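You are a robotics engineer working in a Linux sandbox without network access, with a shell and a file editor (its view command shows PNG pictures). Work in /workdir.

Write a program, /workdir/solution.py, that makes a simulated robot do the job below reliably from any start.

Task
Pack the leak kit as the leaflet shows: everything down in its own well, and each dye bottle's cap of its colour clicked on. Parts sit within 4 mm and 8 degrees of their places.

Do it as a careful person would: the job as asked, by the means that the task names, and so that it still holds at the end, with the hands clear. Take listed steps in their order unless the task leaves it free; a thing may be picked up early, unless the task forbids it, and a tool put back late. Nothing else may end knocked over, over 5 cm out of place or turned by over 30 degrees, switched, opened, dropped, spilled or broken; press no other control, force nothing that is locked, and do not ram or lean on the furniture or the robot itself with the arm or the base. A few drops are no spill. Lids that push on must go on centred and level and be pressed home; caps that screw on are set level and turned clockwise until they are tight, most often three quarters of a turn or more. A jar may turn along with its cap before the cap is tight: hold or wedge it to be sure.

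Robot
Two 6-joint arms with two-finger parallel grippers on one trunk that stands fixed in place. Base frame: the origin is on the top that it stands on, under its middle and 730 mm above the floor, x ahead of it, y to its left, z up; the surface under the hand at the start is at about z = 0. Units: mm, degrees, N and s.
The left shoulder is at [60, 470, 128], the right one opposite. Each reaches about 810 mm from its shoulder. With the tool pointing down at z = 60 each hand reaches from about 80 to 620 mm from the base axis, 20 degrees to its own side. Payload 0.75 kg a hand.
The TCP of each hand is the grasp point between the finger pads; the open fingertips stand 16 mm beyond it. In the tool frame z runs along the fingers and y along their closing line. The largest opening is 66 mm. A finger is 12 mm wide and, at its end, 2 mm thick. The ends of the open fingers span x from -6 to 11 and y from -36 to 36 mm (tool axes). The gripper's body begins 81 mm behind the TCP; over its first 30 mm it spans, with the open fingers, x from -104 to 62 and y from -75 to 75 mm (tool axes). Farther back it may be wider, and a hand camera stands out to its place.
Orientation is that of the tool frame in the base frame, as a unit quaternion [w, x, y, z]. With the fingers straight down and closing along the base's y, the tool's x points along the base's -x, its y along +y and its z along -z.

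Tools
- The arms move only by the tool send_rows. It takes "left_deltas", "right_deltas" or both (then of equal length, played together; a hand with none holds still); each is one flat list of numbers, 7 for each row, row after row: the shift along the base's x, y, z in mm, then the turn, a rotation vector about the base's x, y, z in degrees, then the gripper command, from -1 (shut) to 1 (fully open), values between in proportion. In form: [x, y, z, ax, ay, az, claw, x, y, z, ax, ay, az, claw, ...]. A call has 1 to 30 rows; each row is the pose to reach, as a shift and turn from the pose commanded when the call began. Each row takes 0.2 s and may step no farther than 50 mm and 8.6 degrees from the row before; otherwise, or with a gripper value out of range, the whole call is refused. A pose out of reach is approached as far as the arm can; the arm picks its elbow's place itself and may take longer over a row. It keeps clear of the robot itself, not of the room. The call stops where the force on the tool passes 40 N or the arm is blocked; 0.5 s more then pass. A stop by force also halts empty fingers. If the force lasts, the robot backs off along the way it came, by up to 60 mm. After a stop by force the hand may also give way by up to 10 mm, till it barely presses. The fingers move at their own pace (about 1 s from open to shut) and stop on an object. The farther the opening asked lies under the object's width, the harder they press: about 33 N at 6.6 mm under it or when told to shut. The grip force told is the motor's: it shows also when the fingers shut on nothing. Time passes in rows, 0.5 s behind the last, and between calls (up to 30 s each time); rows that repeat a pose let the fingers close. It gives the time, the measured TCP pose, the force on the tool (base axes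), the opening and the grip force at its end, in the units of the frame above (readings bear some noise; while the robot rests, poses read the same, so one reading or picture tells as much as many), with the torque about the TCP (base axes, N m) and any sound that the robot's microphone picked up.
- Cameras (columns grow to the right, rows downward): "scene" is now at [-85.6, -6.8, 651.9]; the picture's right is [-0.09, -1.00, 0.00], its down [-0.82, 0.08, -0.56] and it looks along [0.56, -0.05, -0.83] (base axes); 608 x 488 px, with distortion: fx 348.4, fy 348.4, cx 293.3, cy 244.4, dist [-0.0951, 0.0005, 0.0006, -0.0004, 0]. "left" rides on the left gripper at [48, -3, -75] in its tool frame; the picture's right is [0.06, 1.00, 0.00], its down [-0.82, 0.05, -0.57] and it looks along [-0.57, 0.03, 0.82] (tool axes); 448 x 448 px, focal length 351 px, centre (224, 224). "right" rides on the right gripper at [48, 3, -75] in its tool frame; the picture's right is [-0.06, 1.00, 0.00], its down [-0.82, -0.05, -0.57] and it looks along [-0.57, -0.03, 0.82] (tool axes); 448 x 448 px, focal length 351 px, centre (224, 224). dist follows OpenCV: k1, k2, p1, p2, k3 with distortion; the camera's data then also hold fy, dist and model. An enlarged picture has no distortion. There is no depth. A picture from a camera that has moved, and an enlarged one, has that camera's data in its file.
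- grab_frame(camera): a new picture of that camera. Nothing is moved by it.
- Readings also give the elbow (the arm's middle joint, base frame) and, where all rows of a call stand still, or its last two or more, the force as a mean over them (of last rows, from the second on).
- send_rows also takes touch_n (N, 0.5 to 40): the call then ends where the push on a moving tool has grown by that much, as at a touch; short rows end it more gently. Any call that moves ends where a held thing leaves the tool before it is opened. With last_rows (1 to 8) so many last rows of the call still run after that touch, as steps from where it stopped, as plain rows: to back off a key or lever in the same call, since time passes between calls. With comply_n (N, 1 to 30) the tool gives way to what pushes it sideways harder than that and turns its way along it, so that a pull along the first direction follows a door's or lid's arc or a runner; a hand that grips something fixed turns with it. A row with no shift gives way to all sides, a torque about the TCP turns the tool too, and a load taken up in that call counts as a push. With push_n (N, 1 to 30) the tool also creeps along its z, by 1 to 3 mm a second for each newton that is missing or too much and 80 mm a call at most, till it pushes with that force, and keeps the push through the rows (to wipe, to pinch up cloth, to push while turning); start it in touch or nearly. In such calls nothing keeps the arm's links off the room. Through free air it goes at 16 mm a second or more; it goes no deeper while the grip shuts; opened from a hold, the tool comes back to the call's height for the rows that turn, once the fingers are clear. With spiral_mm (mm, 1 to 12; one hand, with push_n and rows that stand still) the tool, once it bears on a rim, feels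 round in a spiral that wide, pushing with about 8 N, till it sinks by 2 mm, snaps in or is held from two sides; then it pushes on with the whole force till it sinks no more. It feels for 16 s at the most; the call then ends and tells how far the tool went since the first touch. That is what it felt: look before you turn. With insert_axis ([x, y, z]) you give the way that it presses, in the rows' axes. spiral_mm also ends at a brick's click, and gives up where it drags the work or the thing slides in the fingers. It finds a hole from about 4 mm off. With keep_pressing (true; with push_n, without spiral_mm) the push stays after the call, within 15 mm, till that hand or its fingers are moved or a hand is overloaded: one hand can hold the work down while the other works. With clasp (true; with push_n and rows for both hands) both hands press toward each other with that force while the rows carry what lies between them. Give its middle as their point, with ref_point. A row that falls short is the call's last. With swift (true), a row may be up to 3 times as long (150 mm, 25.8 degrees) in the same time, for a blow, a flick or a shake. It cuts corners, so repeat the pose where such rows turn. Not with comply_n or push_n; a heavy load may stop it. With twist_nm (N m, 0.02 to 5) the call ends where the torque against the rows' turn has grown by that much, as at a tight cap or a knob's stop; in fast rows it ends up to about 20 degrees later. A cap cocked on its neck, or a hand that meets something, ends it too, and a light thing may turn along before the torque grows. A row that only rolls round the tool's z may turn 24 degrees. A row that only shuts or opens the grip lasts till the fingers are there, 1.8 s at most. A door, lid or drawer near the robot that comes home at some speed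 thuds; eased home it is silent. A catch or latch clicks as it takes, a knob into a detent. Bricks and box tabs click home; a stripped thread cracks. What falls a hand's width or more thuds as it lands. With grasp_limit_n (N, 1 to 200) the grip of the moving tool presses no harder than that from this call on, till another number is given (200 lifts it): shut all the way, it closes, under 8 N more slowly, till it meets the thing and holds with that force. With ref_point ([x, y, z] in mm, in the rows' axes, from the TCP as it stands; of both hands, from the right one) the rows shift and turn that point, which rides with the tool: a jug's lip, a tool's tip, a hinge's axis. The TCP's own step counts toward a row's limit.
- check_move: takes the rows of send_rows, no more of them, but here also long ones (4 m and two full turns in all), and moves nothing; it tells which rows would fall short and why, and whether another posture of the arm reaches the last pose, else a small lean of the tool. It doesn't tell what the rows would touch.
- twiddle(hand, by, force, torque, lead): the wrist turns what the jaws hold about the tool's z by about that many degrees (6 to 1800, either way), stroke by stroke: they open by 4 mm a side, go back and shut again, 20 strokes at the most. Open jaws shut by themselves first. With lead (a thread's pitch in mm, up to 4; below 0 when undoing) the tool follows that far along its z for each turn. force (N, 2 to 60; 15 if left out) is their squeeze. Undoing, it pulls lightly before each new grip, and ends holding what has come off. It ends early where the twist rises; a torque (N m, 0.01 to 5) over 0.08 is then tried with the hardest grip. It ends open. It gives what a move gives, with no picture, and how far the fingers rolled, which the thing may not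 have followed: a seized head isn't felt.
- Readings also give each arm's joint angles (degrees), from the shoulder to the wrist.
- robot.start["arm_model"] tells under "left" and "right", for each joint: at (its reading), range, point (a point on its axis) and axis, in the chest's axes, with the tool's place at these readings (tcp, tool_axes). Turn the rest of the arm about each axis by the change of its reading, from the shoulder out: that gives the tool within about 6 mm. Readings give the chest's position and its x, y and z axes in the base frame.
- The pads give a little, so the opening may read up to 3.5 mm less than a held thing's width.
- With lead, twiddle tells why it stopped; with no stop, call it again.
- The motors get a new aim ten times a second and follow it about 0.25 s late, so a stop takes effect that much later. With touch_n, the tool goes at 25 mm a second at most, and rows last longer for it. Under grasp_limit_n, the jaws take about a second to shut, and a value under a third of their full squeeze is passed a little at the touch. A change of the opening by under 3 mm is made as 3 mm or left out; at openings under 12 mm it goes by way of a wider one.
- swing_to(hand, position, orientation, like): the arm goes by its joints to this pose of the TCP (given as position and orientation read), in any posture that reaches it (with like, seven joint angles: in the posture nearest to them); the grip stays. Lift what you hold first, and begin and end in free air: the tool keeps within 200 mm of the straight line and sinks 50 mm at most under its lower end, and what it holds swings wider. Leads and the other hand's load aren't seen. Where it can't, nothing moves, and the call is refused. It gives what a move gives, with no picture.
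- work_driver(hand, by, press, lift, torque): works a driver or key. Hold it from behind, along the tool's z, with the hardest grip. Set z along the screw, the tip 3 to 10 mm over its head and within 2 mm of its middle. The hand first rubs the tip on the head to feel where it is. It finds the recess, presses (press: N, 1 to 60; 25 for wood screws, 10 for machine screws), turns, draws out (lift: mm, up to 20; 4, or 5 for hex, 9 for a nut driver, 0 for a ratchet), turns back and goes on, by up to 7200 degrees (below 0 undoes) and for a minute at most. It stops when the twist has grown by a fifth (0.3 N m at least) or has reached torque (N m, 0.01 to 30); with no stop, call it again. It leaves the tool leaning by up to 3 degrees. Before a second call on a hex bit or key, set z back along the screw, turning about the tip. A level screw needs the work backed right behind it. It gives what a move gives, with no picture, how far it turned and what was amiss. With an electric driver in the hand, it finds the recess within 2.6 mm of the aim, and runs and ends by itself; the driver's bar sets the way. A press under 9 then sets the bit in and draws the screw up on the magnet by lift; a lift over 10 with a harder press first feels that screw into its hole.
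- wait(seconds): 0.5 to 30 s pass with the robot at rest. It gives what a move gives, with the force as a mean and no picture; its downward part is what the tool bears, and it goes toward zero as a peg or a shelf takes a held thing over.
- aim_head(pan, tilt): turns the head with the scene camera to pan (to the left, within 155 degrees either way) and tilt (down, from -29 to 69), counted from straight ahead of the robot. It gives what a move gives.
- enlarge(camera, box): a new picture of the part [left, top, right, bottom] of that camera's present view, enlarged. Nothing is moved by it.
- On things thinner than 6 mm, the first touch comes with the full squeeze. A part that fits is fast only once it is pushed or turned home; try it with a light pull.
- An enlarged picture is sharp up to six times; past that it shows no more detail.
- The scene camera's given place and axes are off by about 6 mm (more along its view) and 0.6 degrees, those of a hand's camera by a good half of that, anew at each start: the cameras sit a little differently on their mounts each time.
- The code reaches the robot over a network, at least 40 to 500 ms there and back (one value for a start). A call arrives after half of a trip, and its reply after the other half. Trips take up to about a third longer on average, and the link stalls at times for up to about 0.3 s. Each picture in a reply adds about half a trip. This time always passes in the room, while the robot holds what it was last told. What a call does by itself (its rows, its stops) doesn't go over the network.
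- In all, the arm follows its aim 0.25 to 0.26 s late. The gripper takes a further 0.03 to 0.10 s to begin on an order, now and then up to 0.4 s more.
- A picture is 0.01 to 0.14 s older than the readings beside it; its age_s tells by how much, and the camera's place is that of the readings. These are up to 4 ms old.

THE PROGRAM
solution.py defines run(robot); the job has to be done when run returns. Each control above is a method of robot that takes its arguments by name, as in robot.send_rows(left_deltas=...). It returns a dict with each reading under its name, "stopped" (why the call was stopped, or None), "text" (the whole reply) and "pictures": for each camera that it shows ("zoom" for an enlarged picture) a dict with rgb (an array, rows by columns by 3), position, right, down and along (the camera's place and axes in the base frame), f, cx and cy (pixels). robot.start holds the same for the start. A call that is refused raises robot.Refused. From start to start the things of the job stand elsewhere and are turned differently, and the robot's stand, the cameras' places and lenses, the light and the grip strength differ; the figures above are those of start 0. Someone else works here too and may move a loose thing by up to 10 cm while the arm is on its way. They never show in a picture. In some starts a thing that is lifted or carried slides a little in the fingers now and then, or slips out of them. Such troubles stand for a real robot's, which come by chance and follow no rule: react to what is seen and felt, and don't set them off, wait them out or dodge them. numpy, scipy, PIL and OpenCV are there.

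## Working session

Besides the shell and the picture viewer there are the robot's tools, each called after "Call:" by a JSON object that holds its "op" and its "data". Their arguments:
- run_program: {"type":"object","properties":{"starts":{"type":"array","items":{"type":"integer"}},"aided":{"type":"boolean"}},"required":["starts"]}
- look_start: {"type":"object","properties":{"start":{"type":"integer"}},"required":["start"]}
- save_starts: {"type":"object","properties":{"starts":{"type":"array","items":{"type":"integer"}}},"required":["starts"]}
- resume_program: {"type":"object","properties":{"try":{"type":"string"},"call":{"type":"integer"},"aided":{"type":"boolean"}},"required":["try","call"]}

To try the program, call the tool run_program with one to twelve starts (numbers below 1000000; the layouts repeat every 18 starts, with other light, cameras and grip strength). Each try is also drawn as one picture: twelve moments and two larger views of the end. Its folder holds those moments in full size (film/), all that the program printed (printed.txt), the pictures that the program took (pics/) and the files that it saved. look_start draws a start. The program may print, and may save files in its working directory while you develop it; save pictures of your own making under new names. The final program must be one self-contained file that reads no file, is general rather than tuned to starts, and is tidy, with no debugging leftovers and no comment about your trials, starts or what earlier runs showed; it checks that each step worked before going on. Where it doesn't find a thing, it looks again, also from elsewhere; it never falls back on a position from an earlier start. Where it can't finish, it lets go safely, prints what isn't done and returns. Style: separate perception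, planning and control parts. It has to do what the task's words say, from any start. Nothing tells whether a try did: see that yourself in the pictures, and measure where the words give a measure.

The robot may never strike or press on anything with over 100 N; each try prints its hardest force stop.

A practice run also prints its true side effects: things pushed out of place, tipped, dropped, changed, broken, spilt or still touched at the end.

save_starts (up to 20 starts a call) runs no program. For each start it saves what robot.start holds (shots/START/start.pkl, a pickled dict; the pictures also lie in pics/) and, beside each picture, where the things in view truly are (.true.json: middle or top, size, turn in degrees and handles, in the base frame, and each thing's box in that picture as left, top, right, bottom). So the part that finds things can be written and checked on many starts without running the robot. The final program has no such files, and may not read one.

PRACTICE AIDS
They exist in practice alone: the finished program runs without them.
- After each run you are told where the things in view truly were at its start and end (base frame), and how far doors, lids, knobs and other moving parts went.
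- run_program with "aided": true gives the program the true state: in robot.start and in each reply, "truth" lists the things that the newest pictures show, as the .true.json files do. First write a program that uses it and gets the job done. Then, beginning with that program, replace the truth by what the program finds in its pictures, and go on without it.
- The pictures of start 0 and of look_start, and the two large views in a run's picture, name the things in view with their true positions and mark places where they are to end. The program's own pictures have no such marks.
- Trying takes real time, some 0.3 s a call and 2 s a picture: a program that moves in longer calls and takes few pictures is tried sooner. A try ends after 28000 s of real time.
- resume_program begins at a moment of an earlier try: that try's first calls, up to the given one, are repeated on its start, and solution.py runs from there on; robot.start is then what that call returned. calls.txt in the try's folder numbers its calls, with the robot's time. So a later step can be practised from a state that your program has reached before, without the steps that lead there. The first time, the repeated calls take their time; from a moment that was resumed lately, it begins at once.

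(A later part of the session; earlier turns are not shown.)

```bash
cd /workdir && wc -l src/*.py dev/*.py && ls runs | tail -8 && cat build.sh
```

```text
    93 src/a_geom.py
   271 src/b_solids.py
   290 src/c_kit.py
   214 src/d_vision.py
   260 src/d_wsearch.py
   112 src/e_kin.py
   236 src/f_plan.py
   208 src/g_arm.py
   251 src/h_hand.py
    91 src/i_job.py
    40 dev/armfit.py
    34 dev/ba.py
   113 dev/base.py
    19 dev/caseba.py
    26 dev/caseba2.py
    33 dev/casefit.py
    15 dev/clear0.py
     4 dev/ed.py
    10 dev/env.py
    25 dev/fake.py
    18 dev/fr.py
    14 dev/fr2.py
    93 dev/hooks.py
    23 dev/lagfit.py
    11 dev/mont.py
    11 dev/p1.py
    37 dev/p2.py
    94 dev/p3.py
    24 dev/p4.py
    10 dev/plot.py
    24 dev/refit.py
     3 dev/scenedata.py
    49 dev/shapefit.py
    26 dev/shapes.py
     3 dev/show.py
    11 dev/t_cal.py
    44 dev/t_plan.py
    30 dev/t_scene.py
    24 dev/t_tones.py
     6 dev/truth.py
    40 dev/v.py
     4 dev/x1.py
    18 dev/x2.py
  2962 total
015_start7
016_start10
016_start7
017_start7
018_start7
019_start7
020_start10
020_start7
#!/bin/bash
# build.sh            -> clean solution.py ;  build.sh WATCHDOG_S [extra.py] -> dev build with hooks
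cd /workdir; cat src/*.py > solution.py
if [ -n "$1" ]; then cat dev/hooks.py >> solution.py; echo "_WATCH=$1" >> solution.py; [ -n "$2" ] && cat "$2" >> solution.py; fi
python3 -c "import runpy; runpy.run_path('/workdir/solution.py')" && echo built $(wc -l < solution.py)
```

```bash
cd /workdir && cat src/i_job.py src/h_hand.py
```

```text
# ======================================================================================
# The job: the leaflet's steps, with a check after each part and a way back from setbacks
# ======================================================================================

class Packer:
    def __init__(self, robot):
        self.world = World()
        self.hands = {name: Hand(robot, name, self.world) for name in ('left', 'right')}
        for hand in self.hands.values():
            hand.swing_out()
        self.finder = Finder(self.world, Overview(robot))
        self.planner = Planner(self.world, {name: hand.space for name, hand in self.hands.items()})

    def arms(self):
        return [body for hand in self.hands.values() for body in hand.outline()]

    def use(self, name):
        """The hand of this name, the other one being out of its way."""
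        for other, hand in self.hands.items():
            if other != name:
                hand.park()
        return self.hands[name]

    def prepare(self):
        """Finds everything, and calibrates the arms."""
        if not (self.finder.find_case() and self.finder.find_leaflet()):
            return False
        self.look_for_missing(False)
        return all([self.use(name).calibrate() for name in self.hands])

    def look_for_missing(self, thorough=True):
        if thorough:
            for hand in self.hands.values():
                hand.park()
        for part in self.finder.inventory(self.finder.panorama(), self.arms(), thorough):
            self.finder.inspect(part, self.arms())

    def fetch(self, part):
        """Takes a part up, and gives the hand that holds it."""
        self.finder.review([other for other in self.world.parts if other.pose is not None and not other.packed], self.arms())
        if self.world.missing():
            self.look_for_missing()
        for _ in range(3):
            if part.pose is None:
                raise Setback('it is not found')
            first = self.planner.first_move(part) or self.planner.awkward_move(part)
            if first is None:
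                raise Setback('no hand can take it')
            hand = self.use(first[0])
            if hand.take(part, *first[1:]):
                return hand
        raise Setback('its pose is in doubt')

    def deliver(self, hand, aside=False):
        """Carries the held part to its seat or to a stopover, and looks how it lies there."""
        part, costs = hand.part, {hand.arm.name: np.zeros(1)}
        for _ in range(4):
            move = self.planner.carry(part, hand.held_grasp(), costs, aside)
            if move.arm is None:
                move = self.planner.carry(part, hand.held_grasp(), costs, True)
            if hand.put_back() if move.arm is None else hand.set_down(move):
                part.packed = hand.see(part, hand.register(part.centre()), 4) and self.world.seated(part)
                return
        raise Setback('it keeps shifting in the fingers')

    def holder(self):
        return next((hand for hand in self.hands.values() if hand.part), None)

    def pack(self, part):
        for _ in range(7):
            try:
                if self.holder():
                    self.deliver(self.holder(), aside=True)
                elif not part.packed:
                    self.deliver(self.fetch(part))
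            except Setback as setback:
                print(f'{part.name}: {setback}')
                for hand in self.hands.values():
                    hand.recover()


def run(robot):
    packer = Packer(robot)
    if packer.prepare():
        for part in packer.world.parts:
            packer.pack(part)
    for hand in packer.hands.values():
        hand.park()
    print('not packed:', [part.name for part in packer.world.parts if not part.packed])


# ======================================================================================
# Control: taking and setting down parts by sight
# ======================================================================================

class Hand:
    """An arm at work; hold is the held part's pose in the tool frame, span its width there, origin where it lay."""

    HOVER = 9.
    OFFSETS = np.array([[0, 0, 0], [0, 0, 0], [.6, .6, 0], [-.6, -.6, 0], [.6, -.6, 0], [-.6, .6, 0]])
    LINK = Shape([Cone(58, -40, 58, 330, 'finger', spacing=60)])
    BODY = Shape([block((-30, 30), (-85, 85), (-125, -50), 'finger', spacing=60), block((-120, 70), (-32, 32), (-150, -65), 'finger', spacing=60),
                  Cone(48, -235, 48, -110, 'finger', spacing=60), block((-28, 30), (-62, 62), (-50, 22), 'finger', spacing=60)])

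    def __init__(self, robot, name, world):
        self.arm, self.world = Arm(robot, name), world
        self.kin, self.space = self.arm.kin, Space(world, self.arm.kin)
        self.part, self.hold, self.span, self.origin, self.parked = None, None, None, None, False

    def outline(self):
        """The bodies that stand for the arm in the scene camera's pictures."""
        T, elbow, wrist = (a[0] for a in self.kin.limbs(self.arm.joints()[None]))
        return [(self.LINK, pose(a, swing(Z, b - a))) for a, b in ((self.kin.shoulder, elbow), (elbow, wrist))] + [(self.BODY, T)]

    def around(self, *left_out):
        return self.world.bodies(*left_out) + [(Gripper.shape(self.arm.width() + 2 * bool(self.part)), self.arm.tool())]

    def travel(self, goal, roomy=35.):
        """Goes to a posture by a free route, the slower the less room there is."""
        arm, self.parked, self.kin.fix = self.arm, False, np.eye(4)
        held, left_out = ((self.part, self.hold), [self.part.shape]) if self.part else (None, [])
        route = self.space.route(arm.joints(), goal, max(arm.width(), arm.opening), left_out, held, roomy)
        if route is None:
            raise Setback('no free route')
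        arm.follow(route[0], np.clip(25 + 6 * route[1], 40, 150 if self.part else 210))
        if np.linalg.norm(difference(arm.tool(), self.kin.tool(goal))[:3]) > 14:
            arm.adrift = True
            raise Setback('the arm did not arrive')

    def park(self):
        if not self.parked:
            self.travel(self.kin.parking())
            self.parked = True

    def swing_out(self):
        """Leaves the starting posture outward, clear of the work, before anything is known about it."""
        self.arm.anchor()
        halfway, goal = self.arm.joints(), self.kin.parking()
        halfway[0] = (halfway[0] + goal[0]) / 2
        self.arm.follow([halfway, goal], 210)
        self.parked = True

    def see_case(self, view, point, doubt):
        """Fits the case in a view from the hand, given the covariance of how wrong it may be seen at a point."""
        world = self.world
        reach = np.clip(2 * np.sqrt(np.trace(doubt[:3, :3])) + 4 * np.sqrt(np.trace(doubt[3:, 3:])), 4, 45)
        pivot, around = apply(inverse(world.case), [point])[0], self.around(world.case_shape)
        fit = Fit([view], world.case_shape, world.case, around, doubt, reach, pivot)
        if reach > 12:
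            around = [(shape, fit.pose @ inverse(world.case) @ T) for shape, T in around[:-1]] + around[-1:]
            fit = Fit([view], world.case_shape, fit.pose, around, 2 * doubt, 8, pivot)
        return fit

    def register(self, point):
        """Takes a view, and sets the arm's pose right by the case as it shows round a point."""
        view, doubt = self.arm.look(), 2 * self.kin.doubt(self.arm.joints(), point)
        for more in (0, np.diag([7, 7, 1, .3, .3, 1.5]) ** 2):
            fit = self.see_case(view, point, doubt + more)
            if fit.quality > .55 and fit.count > 60:
                fix = self.world.case @ inverse(fit.pose)
                view.place, self.kin.fix = fix @ view.place, fix @ self.kin.fix
                break
        return view

    def viewpoints(self):
        """Postures of many kinds from which the camera sees the case, well clear of everything."""
        random, case = np.random.default_rng(0), self.world.case
        places = apply(case, random.uniform((-110, -170, 65), (90, 170, 130), (1500, 3)))
        lean, sideways, roll = random.uniform((-5, -25, -150), (45, 25, 150), (1500, 3)).T
        bearing = heading((places - self.kin.shoulder).T)
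        q, strain = self.space.strain(pose(places, about(2, bearing) @ about(0, sideways) @ about(1, -lean) @ about(2, roll) @ DOWN))
        eye = self.kin.tool(q) @ self.kin.lens()
        spots = eye[:, :3, 3] + eye[:, :3, 2] * (FOAM_TOP - eye[:, 2:3, 3]) / eye[:, 2:3, 2]
        ok = (strain < .3) & (eye[:, 2, 2] < -.6) & (np.abs(apply(inverse(case), spots)[:, :2]) < (65, 125)).all(1)
        return q[ok], spots[ok]

    def calibrate(self, looks=7):
        """Looks at the case from postures that lie far apart, till the arm's errors are known."""
        postures, spots = self.viewpoints()
        weights, tried = np.array([4, 3, 3, 1.5, 1.5, .6]), [self.arm.joints()]
        for _ in range(2 * looks):
            known = len(self.kin.sightings)
            if known >= looks:
                break
            margin = 16 if known > 1 else 42
            novelty = np.linalg.norm((postures[:, None] - tried) * weights, axis=-1)
            liking = (novelty.min(1) - .3 * novelty[:, -1]) if known else -novelty[:, 0] + 5 * np.minimum(novelty.min(1), 30)
            liking[self.space.gaps(postures, Gripper.FULL_OPENING, enough=margin) < margin] = -np.inf
            k = liking.argmax()
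            tried.append(postures[k])
            try:
                self.travel(postures[k], margin + 19)
            except Setback:
                self.recover()
                continue
            view, q = self.arm.look(), self.arm.joints()
            fit = self.see_case(view, spots[k], 2 * self.kin.doubt(q, spots[k]))
            if fit.quality > .65:
                self.kin.learn(q, self.world.case @ inverse(fit.pose) @ view.place, spots[k], np.linalg.inv(fit.information))
        return len(self.kin.sightings) >= 3

    def see(self, part, view, reach):
        """Fits a loose part in a view from the hand, and tells whether it is there; if not, its place is forgotten."""
        around = self.around(part.shape)
        fit = best_fit(view, part, part.pose, around, [4, 4, 1.5, 1.5, 1.5, 8], reach)
        if fit.quality < .7:
            askew = best_fit(view, part, part.pose, around, 1.3 * ASKEW, 2 * reach)
            fit = askew if askew.merit > fit.merit + .06 * fit.expected + 3 else fit
        part.pose = fit.pose if fit.quality > .45 else None
        return part.pose is not None

    def see_held(self, view, spread, reach):
        """Fits the held part, also as it would look if it had given way as far as the fingers have closed."""
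        part, tool = self.part, self.arm.tool()
        axes, pivot = np.kron(np.eye(2), tool[:3, :3]), apply(inverse(self.hold), [Gripper.TIP - 4 * Z])[0]
        share = (self.arm.width() + .4 + .04 * part.squeeze) / self.span
        shapes = [part.shape] + [part.squashed(self.hold, share)] * int(.55 < share < .95)
        return max((Fit([view], shape, tool @ self.hold, self.around(part.shape), axes @ np.diag(np.square(spread)) @ axes.T,
                        reach, pivot) for shape in shapes), key=lambda fit: fit.merit)

    def check_hold(self, view):
        """Makes sure that the part is still in the fingers, and finds how it sits there now."""
        if self.arm.width() < 3:
            raise Setback('the fingers are empty')
        fit = self.see_held(view, [2, .6, 2, 1.5, 5, 1.5], 4)
        if fit.quality < .65:
            wide = self.see_held(view, [7, 1, 7, 8, 18, 10], 14)
            fit = wide if wide.merit > fit.merit + .06 * fit.expected + 3 else fit
        if fit.quality > .3:
            self.hold = inverse(self.arm.tool()) @ fit.pose
        self.part.pose = self.arm.tool() @ self.hold

    def take(self, part, tool, grasp):
        """Goes to a part and lifts it. Gives up where the part turns out to lie otherwise than planned for."""
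        arm, grip, planned = self.arm, inverse(part.pose) @ tool, tool
        path = self.kin.solve(np.array([tool @ pose(-Planner.BACK * Z), tool @ pose(-22 * Z), shifted(tool, self.HOVER * Z), tool]))[0]
        arm.opening = self.space.widest(path, grasp.openings, [part.shape])
        arm.anchor()
        self.travel(path[0])
        for reach in (7, 3):
            before = part.pose
            if not self.see(part, arm.look(), reach):
                raise Setback('it is not where it was')
            part.pose = part.nearest(part.pose, before)
            tool = part.pose @ grip
            change = difference(tool, planned)
            if np.linalg.norm(change[:3]) > 7 or np.linalg.norm(change[3:]) > 12:
                return False
            arm.glide(tool @ pose(-22 * Z) if reach > 3 else self.kin.tool(self.kin.heaved(self.kin.solve(tool)[0], self.HOVER)))
        arm.line_up(tool, Gripper.TIP, np.array([.8, .8, .8, 1.5, 1.5, 1.5]), 4)
        if arm.lower(tool, Gripper.TIP) > 2.5:
            raise Setback('the fingers are blocked')
        arm.grip(0, part.squeeze)
        if abs(arm.width() - grasp.widths) > 9:
            arm.grip(grasp.openings)
            raise Setback('the fingers did not close on it')
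        self.part, self.span, self.origin, self.hold = part, float(grasp.widths), part.pose, inverse(arm.tool()) @ part.pose
        self.hold[1, 3] = inverse(grip)[1, 3]
        arm.heave(16)
        self.check_hold(arm.look())
        return True

    def held_grasp(self):
        return Grasps(inverse(self.hold)[None], np.array([self.span]), np.zeros(1))

    def let_go(self):
        """Opens the fingers as far as there is room, and draws them back."""
        arm, q = self.arm, self.arm.joints()
        arm.relax()
        arm.grip(self.space.widest(np.array([q, self.kin.heaved(q, 10)]), self.held_grasp().releases[0], [self.part.shape]))
        self.part = None
        arm.heave(10)
        arm.glide(arm.tool() @ pose(-25 * Z))

    def set_down(self, move):
        """Brings the held part over its target, lines it up by sight, lowers it and lets go. Gives up where the part
        has shifted in the fingers too far for this move."""
        arm, part, planned = self.arm, self.part, self.hold
        end = move.tool @ planned
        lift = (end - move.target)[2, 3]
        depth, play = max(part.depth * move.final - lift, 0), part.play if move.final else 3.5
        tolerance = np.array([play / 3, play / 3, .5, 1.2, 1.2, min(1.5, np.degrees(play / 3 / part.shape.reach))])
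        self.travel(self.kin.heaved(self.kin.solve(shifted(move.tool, depth * Z))[0], self.HOVER))
        for offset in self.OFFSETS:
            for _ in range(3):
                view = self.register(end[:3, 3])
                self.check_hold(view)
                if part.bottle and move.final:
                    end = self.see_bottle(view)
                tool, foot = shifted(part.nearest(end, part.pose), play * offset) @ inverse(self.hold), self.hold[:3, 3]
                change = difference(tool, move.tool)
                if np.linalg.norm(change[:3]) > 6 or np.linalg.norm(change[3:]) > 8:
                    return False
                entry = shifted(tool, max(depth - 1.5, 0) * Z)
                if not arm.line_up(entry, foot, tolerance):
                    break
            if self.insert(tool, foot, depth, tolerance):
                part.pose = shifted(part.nearest(end, part.pose), -lift * Z)
                self.let_go()
                return True
            arm.heave(max(self.HOVER - arm.height(entry, foot), 3))
        raise Setback('it does not go in')

    def insert(self, tool, foot, depth, tolerance):
        """Lowers the held part till its foot is in and then on, pressing where it sticks; tells whether it got down."""
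        arm, part = self.arm, self.part
        goal, first = (tool @ self.hold)[2, 3], max(depth - 5, 0)
        if arm.lower(shifted(tool, first * Z), foot, 2 if first else 1) > 2.5:
            return False
        for level in np.linspace(first, 0, int(np.ceil(first / 8)) + 1)[1:]:
            if arm.sink(shifted(tool, level * Z), foot, tolerance + .5) > 3:
                break
        for force in part.pushes if first else ():
            if part.bottle is None and arm.height(tool, foot) < 1 or 'click' in arm.press(force, foot):
                break
        if part.bottle:
            arm.relax()
        self.check_hold(arm.look())
        return part.pose[2, 3] - goal < (depth - 8 if part.winged and first else 2.5)

    def see_bottle(self, view):
        """Fits the bottle that the held cap is for, and gives the cap's seat on it."""
        bottle = self.part.bottle
        fit = Fit([view], bottle.shape, bottle.pose, self.around(bottle.shape), [.8, .8, .3, .3, .3, .1], 3)
        if fit.quality > .5:
            bottle.pose = fit.pose
        return self.world.seat(self.part)

    def put_back(self):
        """Sets the held part down where it was taken from."""
        return self.set_down(Move(0, target=self.origin, tool=self.origin @ inverse(self.hold)))

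    def recover(self):
        """After a setback: lifts the hand a little, and forgets the place of a part that has left it."""
        arm = self.arm
        if arm.adrift:
            arm.heave(12)
            arm.anchor()
        if self.part and arm.width() < 3:
            self.part.pose, self.part = None, None
```

```bash
cd /workdir && cat src/g_arm.py src/f_plan.py
```

```text
# ======================================================================================
# Control: moving one arm and its fingers
# ======================================================================================

class Setback(Exception):
    """A step didn't go as planned."""


class Arm:
    """Moves one arm by joint paths, aiming ahead of each joint by its sag and its friction."""

    STIFFNESS = np.array([43, 265, 227, 10, 37, 10.4])  # N m / rad
    JUMP = np.array([.12, .25, .6, .25, .5, .3])  # a joint that breaks loose goes at least so far
    SCATTER = np.array([.06, .12, .2, .1, .17, .13])  # and it comes to rest about so far from where it should
    TEAMS = np.insert((np.arange(32)[:, None] >> np.arange(5)) & 1, 1, 1, 1)  # the shoulder with any of the other joints

    def __init__(self, robot, name):
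        self.robot, self.name, self.reading = robot, name, robot.start
        mount = inverse(self.read_pose()) @ View(robot.start['pictures'][name]).place
        self.kin = Kinematics(robot.start['arm_model'][name], np.array(robot.start['chest position']), mount)
        self.opening, self.aim, self.way, self.adrift = Gripper.FULL_OPENING, None, np.zeros(6), True
        self.trim = np.zeros((2, 6))  # what each joint's lag has been found to differ by, going back and going on

    def value(self, key):
        return self.reading[f'{self.name}_{key}']

    def read_pose(self):
        w, x, y, z = self.value('orientation')
        return pose(self.value('position'), Rotation.from_quat([x, y, z, w]).as_matrix())

    def joints(self):
        """The joint readings, sharpened by the finer reading of the tool's pose."""
        q = np.delete(np.array(self.value('joint angles')), 2)
        weight = 1 / np.array([.1, .1, .1, .06, .06, .06])
        slope = self.kin.jacobian(q) * weight[:, None]
        miss = difference(self.read_pose(), self.kin.nominal(q)[0]) * weight
        return q + np.linalg.solve(slope.T @ slope + np.eye(6) / .05 ** 2, slope.T @ miss)

    def tool(self):
        return self.kin.tool(self.joints())

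    def width(self):
        return self.value('gripper_width')

    def lag(self, q, way):
        """By how much the joints stay off their aim at q, when they last moved this way (-1 to 1 each)."""
        T, elbow, wrist = self.kin.nominal(q)
        out = [np.linalg.norm(p[:2] - self.kin.shoulder[:2]) for p in (elbow, wrist, wrist + 75 * T[:3, 2])]
        load = np.dot(out, [8.9e-3, 3.7e-3, 7.4e-3]) * np.array([0, 1, 0, 0, 0, 0])
        sag, friction = .21 * load + [0, 0, .33, 0, 0, 0], .07 * load + [.16, .63, .45, .19, .27, .22]
        return sag - way * friction + ((1 - way) * self.trim[0] + (1 + way) * self.trim[1]) / 2

    def note_lag(self, moved):
        """Learns from where these joints have come to rest in free air."""
        q = self.joints()
        self.trim += .3 * np.clip(q - self.aim - self.lag(q, self.way), -1, 1) * moved * (self.way == [[-1], [1]])

    def anchor(self):
        """Makes the commanded pose known again, by commanding the present one outright. Needs free air."""
        q = self.joints()
        self.way, self.adrift = np.zeros(6), False
        self.aim = q - self.lag(q, self.way)
        T = self.kin.nominal(self.aim)[0]
        x, y, z, w = Rotation.from_matrix(T[:3, :3]).as_quat()
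        self.reading = self.robot.swing_to(hand=self.name, position=T[:3, 3].tolist(), like=np.insert(q, 2, 0).tolist(),
                                           orientation=[float(w), float(x), float(y), float(z)])

    def play(self, aims, **options):
        """Sends one row for each aim (and more where aims lie too far apart); returns the replies' text."""
        rows = [self.aim]
        for aim in aims:
            step = difference(self.kin.nominal(aim)[0], self.kin.nominal(rows[-1])[0])
            parts = int(max(np.linalg.norm(step[:3]) / 47, np.linalg.norm(step[3:]) / 8.2)) + 1
            rows += list(np.linspace(rows[-1], aim, parts + 1)[1:])
        rows, told = np.array(rows[1:]), ''
        while len(rows):
            deltas = difference(self.kin.nominal(rows[:30])[0], self.kin.nominal(self.aim)[0])
            count = int(np.argmax(np.r_[np.linalg.norm(deltas[:, 3:], axis=1), 180] > 165))
            flat = np.c_[deltas[:count], np.full(count, 2 * self.opening / Gripper.FULL_OPENING - 1)].ravel().tolist()
            self.reading = self.robot.send_rows(**{self.name + '_deltas': flat}, **options)
            self.aim, rows, told = rows[count - 1], rows[count:], told + self.reading['text']
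            if self.reading['stopped']:
                self.aim, self.way, self.adrift = self.joints(), np.zeros(6), True
                raise Setback(self.reading['stopped'])
        return told

    def follow(self, path, speed):
        """Goes through the joint readings of a path at a speed, or at one for each, setting off and arriving gently."""
        corners = np.vstack([self.joints(), path])
        marks = np.arange(len(corners))
        shares = np.linspace(0, len(path), 200)
        dense = np.array([np.interp(shares, marks, joint) for joint in corners.T]).T
        poses = self.kin.nominal(dense)[0]
        steps = difference(poses[1:], poses[:-1])
        spans = np.r_[0, np.maximum(np.linalg.norm(steps[:, :3], axis=1), 5.2 * np.linalg.norm(steps[:, 3:], axis=1)) + 1e-6]
        gone, limit = np.cumsum(spans), np.interp(shares, marks[1:], np.broadcast_to(speed, len(path)))
        limit[[0, -1]] = 25
        clock = np.cumsum(spans / (limit + 4 * np.abs(gone[:, None] - gone)).min(1))
        ticks = np.linspace(0, clock[-1], int(clock[-1] / .2) + 2)[1:]
        aims, before = [], corners[0]
        for q in np.array([np.interp(ticks, clock, joint) for joint in dense.T]).T:
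            self.way = np.clip(self.way + (q - before) / .08, -1, 1)
            aims.append(q - self.lag(q, self.way))
            before = q
        self.play(aims + aims[-1:])
        self.note_lag(np.ptp(corners, axis=0) > 1)

    def glide(self, goal, speed=60.):
        """Takes the tool to a pose on a straight line."""
        start = self.tool()
        step = difference(goal, start)
        shares = np.linspace(0, 1, int(np.abs(step).max() / 8) + 2)[1:, None]
        path, ok = self.kin.solve(pose(start[:3, 3] + shares * step[:3], rot(shares * step[3:]) @ start[:3, :3]), 2.5)
        if not ok.all() or np.abs(np.diff(np.vstack([self.joints(), path]), axis=0)).max() > 30:
            raise Setback('out of reach')
        self.follow(path, speed)

    def nudge(self, step, ahead=0., rows=1):
        """Turns those joints whose step isn't zero, and leaves the others stuck where they are."""
        q, moving = self.joints(), step != 0
        self.way = np.where(moving, np.sign(step), self.way)
        return [np.where(moving, q + share * step + ahead - self.lag(q, self.way), self.aim)
                for share in np.r_[np.arange(1, rows + 1) / rows, 1]]

    def heave(self, rise):
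        """Raises or lowers the tool by the shoulder alone, which never lets it swerve."""
        q = self.joints()
        self.play(self.nudge(self.kin.heaved(q, rise) - q, rows=int(abs(rise) / 7) + 1))

    def height(self, goal, point):
        """How far a point of the tool is above where the goal puts it."""
        return ((self.tool() - goal) @ pose(point))[2, 3]

    def correction(self, goal, point, tolerance):
        """The joints' step that brings a point of the tool to where the goal puts it. A joint takes no part where
        its scatter would cost more than it gains, by the tolerance of each shift and turn."""
        q = self.joints()
        landed = self.kin.heaved(q, -self.height(goal, point), point)
        miss = difference(goal @ pose(point), self.kin.tool(landed) @ pose(point))
        slope = self.kin.jacobian(landed, point) / tolerance[:, None]
        teams = slope * self.TEAMS[:, None]
        across = np.swapaxes(teams, 1, 2)
        steps = np.linalg.solve(across @ teams + np.eye(6) / 2.5 ** 2, (across @ (miss / tolerance))[..., None])[..., 0]
        level = slope - np.outer(slope[:, 1], slope[2] / slope[2, 1])
        costs = ((miss / tolerance - steps @ slope.T) ** 2).sum(1) + self.TEAMS @ (.5 * ((level * self.SCATTER) ** 2).sum(0) + .5)
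        return landed - q + steps[costs.argmin()]

    def line_up(self, goal, point, tolerance, tries=7):
        """Sets the other joints, in free air above the goal, so that the shoulder alone can lower the tool onto it.
        Tells whether anything had to move."""
        start = self.reading
        for _ in range(tries):
            step = self.correction(goal, point, tolerance) * (1 - SHOULDER)
            if not step.any():
                break
            q, rises = self.joints(), self.kin.jacobian(self.joints(), point)[2]
            lowest = self.height(goal, point) + np.minimum(step * rises - (step != 0) * self.JUMP * np.abs(rises), 0).sum()
            if lowest < 3:
                self.heave(6 - lowest)
                continue
            short = (step != 0) & (np.abs(step) < self.JUMP)
            run_up = np.where(short, step + 1.4 * self.JUMP * np.where(np.abs(rises) > 1, np.sign(rises), -np.sign(step)), step)
            aims = self.nudge(run_up)
            if short.any():
                self.way = np.where(short, np.sign(step - run_up), self.way)
                aims += [np.where(short, q + step - self.lag(q, self.way), aims[-1])] * 2
            self.play(aims)
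            self.note_lag(step != 0)
        return self.reading is not start

    def lower(self, goal, point, slack=1.):
        """Lowers a point of the tool by the shoulder to the height that the goal gives it, never pressing hard; tells
        how far above that it stays."""
        for ahead in (0, .25, .5):
            height, q = self.height(goal, point), self.joints()
            if height < slack:
                break
            self.play(self.nudge(self.kin.heaved(q, -height, point) - q, ahead, int(height / 4) + 1))
        return self.height(goal, point)

    def sink(self, goal, point, tolerance):
        """Takes a point of the tool straight down to where the goal puts it; tells how far above that it stays."""
        self.play(self.nudge(self.correction(goal, point, tolerance), rows=2))
        return self.height(goal, point)

    def press(self, force, point):
        """Presses straight down with a point of the tool, by aiming past the joints as far as they give under that
        force (N); returns the reply's text."""
        q, self.way = self.joints(), SHOULDER
        give = np.degrees(-force * np.degrees(self.kin.jacobian(q, point)[2]) / 1000 / self.STIFFNESS)
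        return self.play([q + give - self.lag(q, self.way)] * 3)

    def relax(self):
        """Aims each joint at the middle of its friction, so that the tool presses on nothing and stays where it is."""
        q, self.way = self.joints(), np.zeros(6)
        self.play([q - self.lag(q, self.way)])

    def grip(self, opening, force=200.):
        """Sets the fingers, and waits till they are there or hold something."""
        rows = 1 + int(abs(opening - self.width()) / 33)
        self.opening = opening
        self.play([self.aim] * rows, grasp_limit_n=float(force))

    def look(self):
        """A view from the hand's camera, placed by the calibration."""
        return View(self.robot.grab_frame(camera=self.name)['pictures'][self.name], self.tool() @ self.kin.lens())


# ======================================================================================
# Planning: clearance, routes, and the choice of arm, grasp and stopover
# ======================================================================================

class Space:
    """The free space round one arm."""

    ENOUGH = 22.
    FINGER_MARGINS = np.tile(1 + (Gripper.TIP[2] - Gripper.SECTIONS[:, 0]) / 14, 10)

    def __init__(self, world, kin):
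        self.world, self.kin = world, kin

    def gaps(self, q, opening, left_out=(), held=None, enough=ENOUGH):
        """The least room (mm) round the arm in each posture; held is a part with its pose in the tool frame."""
        T, elbow, wrist = self.kin.limbs(q)
        across, shares = unit(np.cross(Z, wrist - self.kin.shoulder))[:, None], np.linspace(0, 1, 9)[1:, None]
        upper = self.kin.shoulder + (elbow - self.kin.shoulder)[:, None] * shares[2:]
        fore = elbow[:, None] + (wrist - elbow)[:, None] * shares
        links = [link + side * across * half for side in (1, -1) for link, half in ((upper, 28), (fore, 30 - 22 * shares))]
        points = [apply(T, Gripper.fingers(opening)), apply(T, Gripper.BALLS[:, :3])] + links
        radii = [self.FINGER_MARGINS, Gripper.BALLS[:, 3], np.full(28, 36.)]
        if held:
            points, radii = points + [apply(T @ held[1], held[0].skin)], radii + [np.ones(len(held[0].skin))]
        points, radii = np.concatenate(points, 1).reshape(-1, 3), np.tile(np.concatenate(radii), len(q))
        low, high, room = points - radii[:, None], points + radii[:, None], np.full(len(points), enough)
        for shape, place in self.world.bodies(*left_out):
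            corners = apply(place, shape.corners)
            near = np.flatnonzero(low[:, 2] < corners[:, 2].max() + enough)
            for k in (1, 0):
                near = near[(low[near, k] < corners[:, k].max() + enough) & (high[near, k] > corners[:, k].min() - enough)]
            if len(near):
                away = shape.distance((points[near] - place[:3, 3]) @ place[:3, :3], radii[near] + enough)
                room[near] = np.minimum(room[near], away - radii[near])
        own = np.linalg.norm(apply(T, Gripper.BALLS[:, :3])[..., :2] - self.kin.shoulder[:2], axis=-1).min(1) - 85
        return np.minimum(room.reshape(len(q), -1).min(1), own)

    def exits(self, q):
        """Postures above and behind a posture."""
        T = self.kin.tool(q)
        ways = np.array([Z, unit(Z - T[:3, 2]), -T[:3, 2]])
        raised, ok = self.kin.solve(shifted(T, np.vstack([ways * 35, ways * 75])))
        return np.vstack([raised[ok], q - np.outer([3, 7, 15, 28], SHOULDER)])

    def route(self, start, goal, opening, left_out=(), held=None, roomy=35.):
        """Postures along a short path that keeps well clear of everything, with the room at each; or None."""
        random, exits = np.random.default_rng(0), [self.exits(start), self.exits(goal)]
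        between = start + (goal - start) * random.uniform(-.1, 1.1, (30, 6)) + random.normal(size=(30, 6)) * (8, 6, 10, 10, 12, 0)
        between = np.clip(between - np.outer(random.uniform(5, 35, 30), SHOULDER), self.kin.LOW, self.kin.HIGH)
        nodes = np.vstack([start, goal, *exits, between])
        owner = np.repeat([1, 0, 0, 1, 2], [1, 1, len(exits[0]), len(exits[1]), len(between)])

        def toll(room):
            return 1 + ((roomy - room) / 8) ** 2 + np.exp(np.minimum((5 - room) / 1.5, 12))

        rooms = self.gaps(nodes, opening, left_out, held, roomy)
        lengths = np.linalg.norm((nodes[:, None] - nodes) * (8, 8, 6, 3, 3, 2), axis=-1)
        costs = 25 + lengths + np.minimum(lengths, 40) * (toll(rooms)[:, None] + toll(rooms) - 2) / 4
        for end in (0, 1):
            costs[end, owner != end] = costs[owner != end, end] = 0
        legs, guessed = {}, np.ones(costs.shape, bool)
        for _ in range(300):
            before, path = dijkstra(costs, indices=0, return_predecessors=True)[1], [1]
            while path[0] != 0:
                path.insert(0, before[path[0]])
            unknown = [leg for leg in zip(path, path[1:]) if leg not in legs]
            if not unknown:
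                postures, room = (np.concatenate(column) for column in zip(*(legs[leg] for leg in zip(path, path[1:]))))
                return (postures, room) if room.min() > min(3, rooms[:2].min() - 2) else None
            for a, b in unknown:
                q = np.linspace(nodes[a], nodes[b], int(lengths[a, b] / 14) + 3)[1:]
                legs[a, b] = q, self.gaps(q, opening, left_out, held, roomy)
                costs[a, b], guessed[a, b] = 25 + lengths[a, b] * toll(legs[a, b][1]).mean(), False
            costs[guessed] *= 1.02
        return None

    def widest(self, postures, least, left_out):
        """The opening, of least or some more, that still leaves the fingers room in all these postures."""
        for opening in np.minimum(least + np.array([10, 7, 4]), Gripper.FULL_OPENING):
            if self.gaps(postures, opening, left_out).min() > min(3, self.gaps(postures, least, left_out).min() - .3):
                return opening
        return least

    def strain(self, T):
        """The postures for these tool poses, and how awkward they are (inf where the arm can't take them)."""
        q, ok = self.kin.solve(T)
        spare = np.minimum(q - self.kin.LOW, self.kin.HIGH - q)
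        cost = (np.maximum(1 - spare / (5, 5, 20, 10, 12, 10), 0) ** 2).sum(-1) * 3
        return q, np.where(ok, cost, np.inf)


class Move:
    """A carry: the arm, its grasp (the tool in the part's frame), the part's pose at the end, and the tool's then."""

    def __init__(self, cost, arm=None, index=None, target=None, tool=None, final=False):
        self.cost, self.arm, self.index, self.target, self.tool, self.final = cost, arm, index, target, tool, final


class Planner:
    """Chooses how a part gets to its seat: in one carry, or with a stopover for a new grasp."""

    BACK, STOPOVER = 60., 9.

    def __init__(self, world, spaces):
        self.world, self.spaces, self.slack = world, spaces, 0.

    def reach(self, arm, tools, rise, back):
        """Postures at each tool pose, above it and behind it, and a cost that knows nothing of obstacles."""
        space = self.spaces[arm]
        q, strain = space.strain(np.stack([tools, shifted(tools, rise * Z), tools @ pose(-back * Z)]))
        tilt, sight = angle_between(tools[..., :3, 2], -Z), angle_between((tools @ space.kin.mount)[..., :3, 2], -Z)
        cost = strain.max(0) + (tilt / 40) ** 2 + 3 * tools[..., 2, 1] ** 2 + (np.maximum(sight - 45, 0) / 25) ** 2
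        return q, np.where((np.ptp(q, axis=0).max(-1) < 45) & (tilt < 88) & (np.abs(tools[..., 2, 1]) < .45), cost, np.inf)

    def rate(self, arm, part, tools, openings, rise, back):
        """The cost of these tool poses at a part, the fingers being that far open."""
        cost, down = np.full(tools.shape[:-2], np.inf), tools[..., 2, 2] < 0
        q, costs = self.reach(arm, tools[down], rise, back)
        openings, room = np.broadcast_to(openings, cost.shape)[down], np.full(len(costs), Space.ENOUGH)
        for postures, spare in zip(q, (0, 0, 3)):
            ok = np.flatnonzero(np.isfinite(costs))
            for some in np.array_split(ok, len(ok) // 1500 + 1) if len(ok) else ():
                room[some] = np.minimum(room[some], self.spaces[arm].gaps(postures[some], openings[some], [part.shape]) - spare)
            costs[room < -self.slack] = np.inf
        cost[down] = costs + 4 * np.exp(-np.maximum(room, -5) / 2.5)
        return cost

    def picks(self, arm, part, T, grasps):
        """For each grasp the least cost of taking the part from the pose T, and the tool's pose then."""
        tools = T @ part.spins[:, None] @ grasps.poses
        cost = self.rate(arm, part, tools, grasps.openings, 10, self.BACK)
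        return cost.min(0), tools[cost.argmin(0), np.arange(len(grasps.poses))]

    def places(self, arm, part, T, grasps, final):
        """For each grasp the least cost of setting the part down at the pose T, and the tool's pose when it lets go."""
        costs, poses = np.full(len(grasps.poses), np.inf), np.zeros(grasps.poses.shape)
        for lift in np.unique(np.linspace(0, part.drop, 4)) if final else [0]:
            todo = np.flatnonzero(costs > .3 * lift + 1.5)
            tools = shifted(T, lift * Z) @ part.spins[:, None] @ grasps.poses[todo]
            cost = self.rate(arm, part, tools, grasps.releases[todo], final * part.depth - lift + 10, 35) + .3 * lift
            better = cost.min(0) < costs[todo]
            costs[todo[better]], poses[todo[better]] = cost.min(0)[better], tools[cost.argmin(0), np.arange(len(todo))][better]
        return costs, poses

    def first_move(self, part):
        """The arm, the tool's pose and the grasp to take the part with, or None."""
        taken = {arm: self.picks(arm, part, part.pose, part.grasps) for arm in self.spaces}
        move = self.carry(part, part.grasps, {arm: taken[arm][0] + part.grasps.costs for arm in self.spaces})
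        if np.isfinite(move.cost):
            return move.arm, taken[move.arm][1][move.index], part.grasps[move.index]
        return None

    def awkward_move(self, part):
        """The same for a part that can't be taken well: any hold will do to bring it to a better place."""
        grasps = part.skewed_grasps()
        taken = {arm: self.picks(arm, part, part.pose, grasps) for arm in self.spaces}
        arm = min(taken, key=lambda arm: (taken[arm][0] + grasps.costs).min())
        k = (taken[arm][0] + grasps.costs).argmin()
        return (arm, taken[arm][1][k], grasps[k]) if np.isfinite(taken[arm][0][k]) else None

    def carry(self, part, grasps, costs, aside=False):
        """The cheapest way on for a part that is held by one of these grasps, at these costs for each arm."""
        seat, best = self.world.seat(part), Move(np.inf)

        def consider(target, final, onward):
            nonlocal best
            for arm, cost in costs.items():
                ok = np.flatnonzero(cost + onward < best.cost)
                if len(ok):
                    more, tools = self.places(arm, part, target, grasps[ok], final)
                    k = (cost[ok] + more).argmin()
                    move = Move(cost[ok[k]] + more[k] + onward, arm, ok[k], target, tools[k], final)
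                    best = move if move.cost < best.cost else best

        if not aside:
            consider(seat, True, 0)
        if best.cost > self.STOPOVER + 3 and any(np.isfinite(cost).any() for cost in costs.values()):
            lasts = {arm: self.places(arm, part, seat, part.grasps, True)[0] + part.grasps.costs for arm in self.spaces}
            for T, bound in self.stopovers(part, [(grasps, costs)] + [(part.grasps, lasts)] * (not aside)):
                if bound + self.STOPOVER < best.cost:
                    onward = [30.] * aside
                    for arm, cost in lasts.items():
                        ok = np.flatnonzero(np.isfinite(cost))
                        onward += list(cost[ok] + self.picks(arm, part, T, part.grasps[ok])[0]) if len(ok) else []
                    consider(T, False, self.STOPOVER + min(onward, default=np.inf))
        return best

    def resting_poses(self, part, rest, arms):
        """Poses on the mat or on the foam where the part rests safely, with room round it, in reach of these arms."""
        world = self.world
        local = np.vstack([grid(np.arange(-100, 170, 22), np.arange(-396, 397, 22)).reshape(-1, 2),
                           grid(np.arange(-84, 85, 7), np.arange(-140, 141, 7)).reshape(-1, 2)])
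        spots = apply(world.case, np.insert(local, 2, 0, 1))
        spots[:, 2] = world.level(spots[:, :2])
        body = apply(rest, part.skin)
        foot, body = (np.linalg.norm(points[:, :2], axis=1).max() for points in (body[body[:, 2] < body[:, 2].min() + 1.5], body))
        lying = abs(rest[2, 2]) < .99
        rim = local[:, None] + circle(foot + 5 if lying else foot - 1, 0, 4)[0][:, :2]
        hollow = np.any([well.holds(rim) for well in FOAM.wells], 0) | ((np.abs(rim) > FOAM.half - 2).any(-1) & (spots[:, 2:] > MAT_TOP))
        hollow |= lying & np.any([well.holds(local) for well in FOAM.wells], 0)[:, None]
        room = np.where(hollow.mean(1) > (0 if lying else .2), -1, 25.)
        ring = spots[:, None] + np.vstack([circle(r, 3, 12)[0] for r in (body, body / 2)])
        for shape, T in world.bodies(part.shape, *world.fixtures[:2]):
            gaps = shape.distance(apply(inverse(T), ring.reshape(-1, 3)), 25).reshape(len(spots), -1).min(1)
            room = np.minimum(room, np.where((shape is world.case_shape) & (spots[:, 2] > MAT_TOP), 12, gaps))
        far = [np.min([np.linalg.norm(spots[:, :2] - self.spaces[arm].kin.shoulder[:2], axis=1) for arm in side], 0) for side in arms]
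        cost = np.maximum(np.abs(np.array(far) - 440) - 60, 0).max(0) / 25 - room / 8 + 10 * hollow.mean(1)
        cost += np.linalg.norm(spots - world.seat(part)[:3, 3], axis=1) / 150 + np.where(room < 5, np.inf, 0)
        chosen = []
        while len(chosen) < 24 and np.isfinite(cost.min()):
            chosen.append(spots[cost.argmin()])
            cost[np.linalg.norm(spots - chosen[-1], axis=1) < 25] = np.inf
        return (pose(np.reshape(chosen, (-1, 3)))[:, None] @ spin(2, part.headings(rest, 30)) @ rest).reshape(-1, 4, 4)

    def stopovers(self, part, legs):
        """Poses to rest the part in, the most promising first, each with a lower bound of the cost of the legs."""
        legs = [(grasps, {arm: cost for arm, cost in costs.items() if np.isfinite(cost).any()}) for grasps, costs in legs]
        if not all(costs for _, costs in legs):
            return []
        poses = np.vstack([self.resting_poses(part, rest, [costs for _, costs in legs]) for rest in part.steady])
        bounds = np.zeros(len(poses))
        for grasps, costs in legs:
            alive, least = np.flatnonzero(np.isfinite(bounds)), np.full(len(poses), np.inf)
            for arm, cost in costs.items():
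                few = np.argsort(cost)[:np.isfinite(cost).sum()]
                for k in few[::len(few) // 16 + 1]:
                    tools = poses[alive, None] @ part.spins @ grasps.poses[k]
                    level = (tools[..., 2, 2] < -.2) & (np.abs(tools[..., 2, 1]) < .45)
                    reach = np.full(level.shape, np.inf)
                    reach[level] = self.reach(arm, tools[level], 10, self.BACK)[1]
                    least[alive] = np.minimum(least[alive], reach.min(1) + cost[k])
            bounds += least
        order = np.argsort(bounds)[:np.isfinite(bounds).sum()]
        return [(poses[k], bounds[k] + .5) for k in np.r_[order[:20], order[20::len(order) // 30 + 1]]]
```

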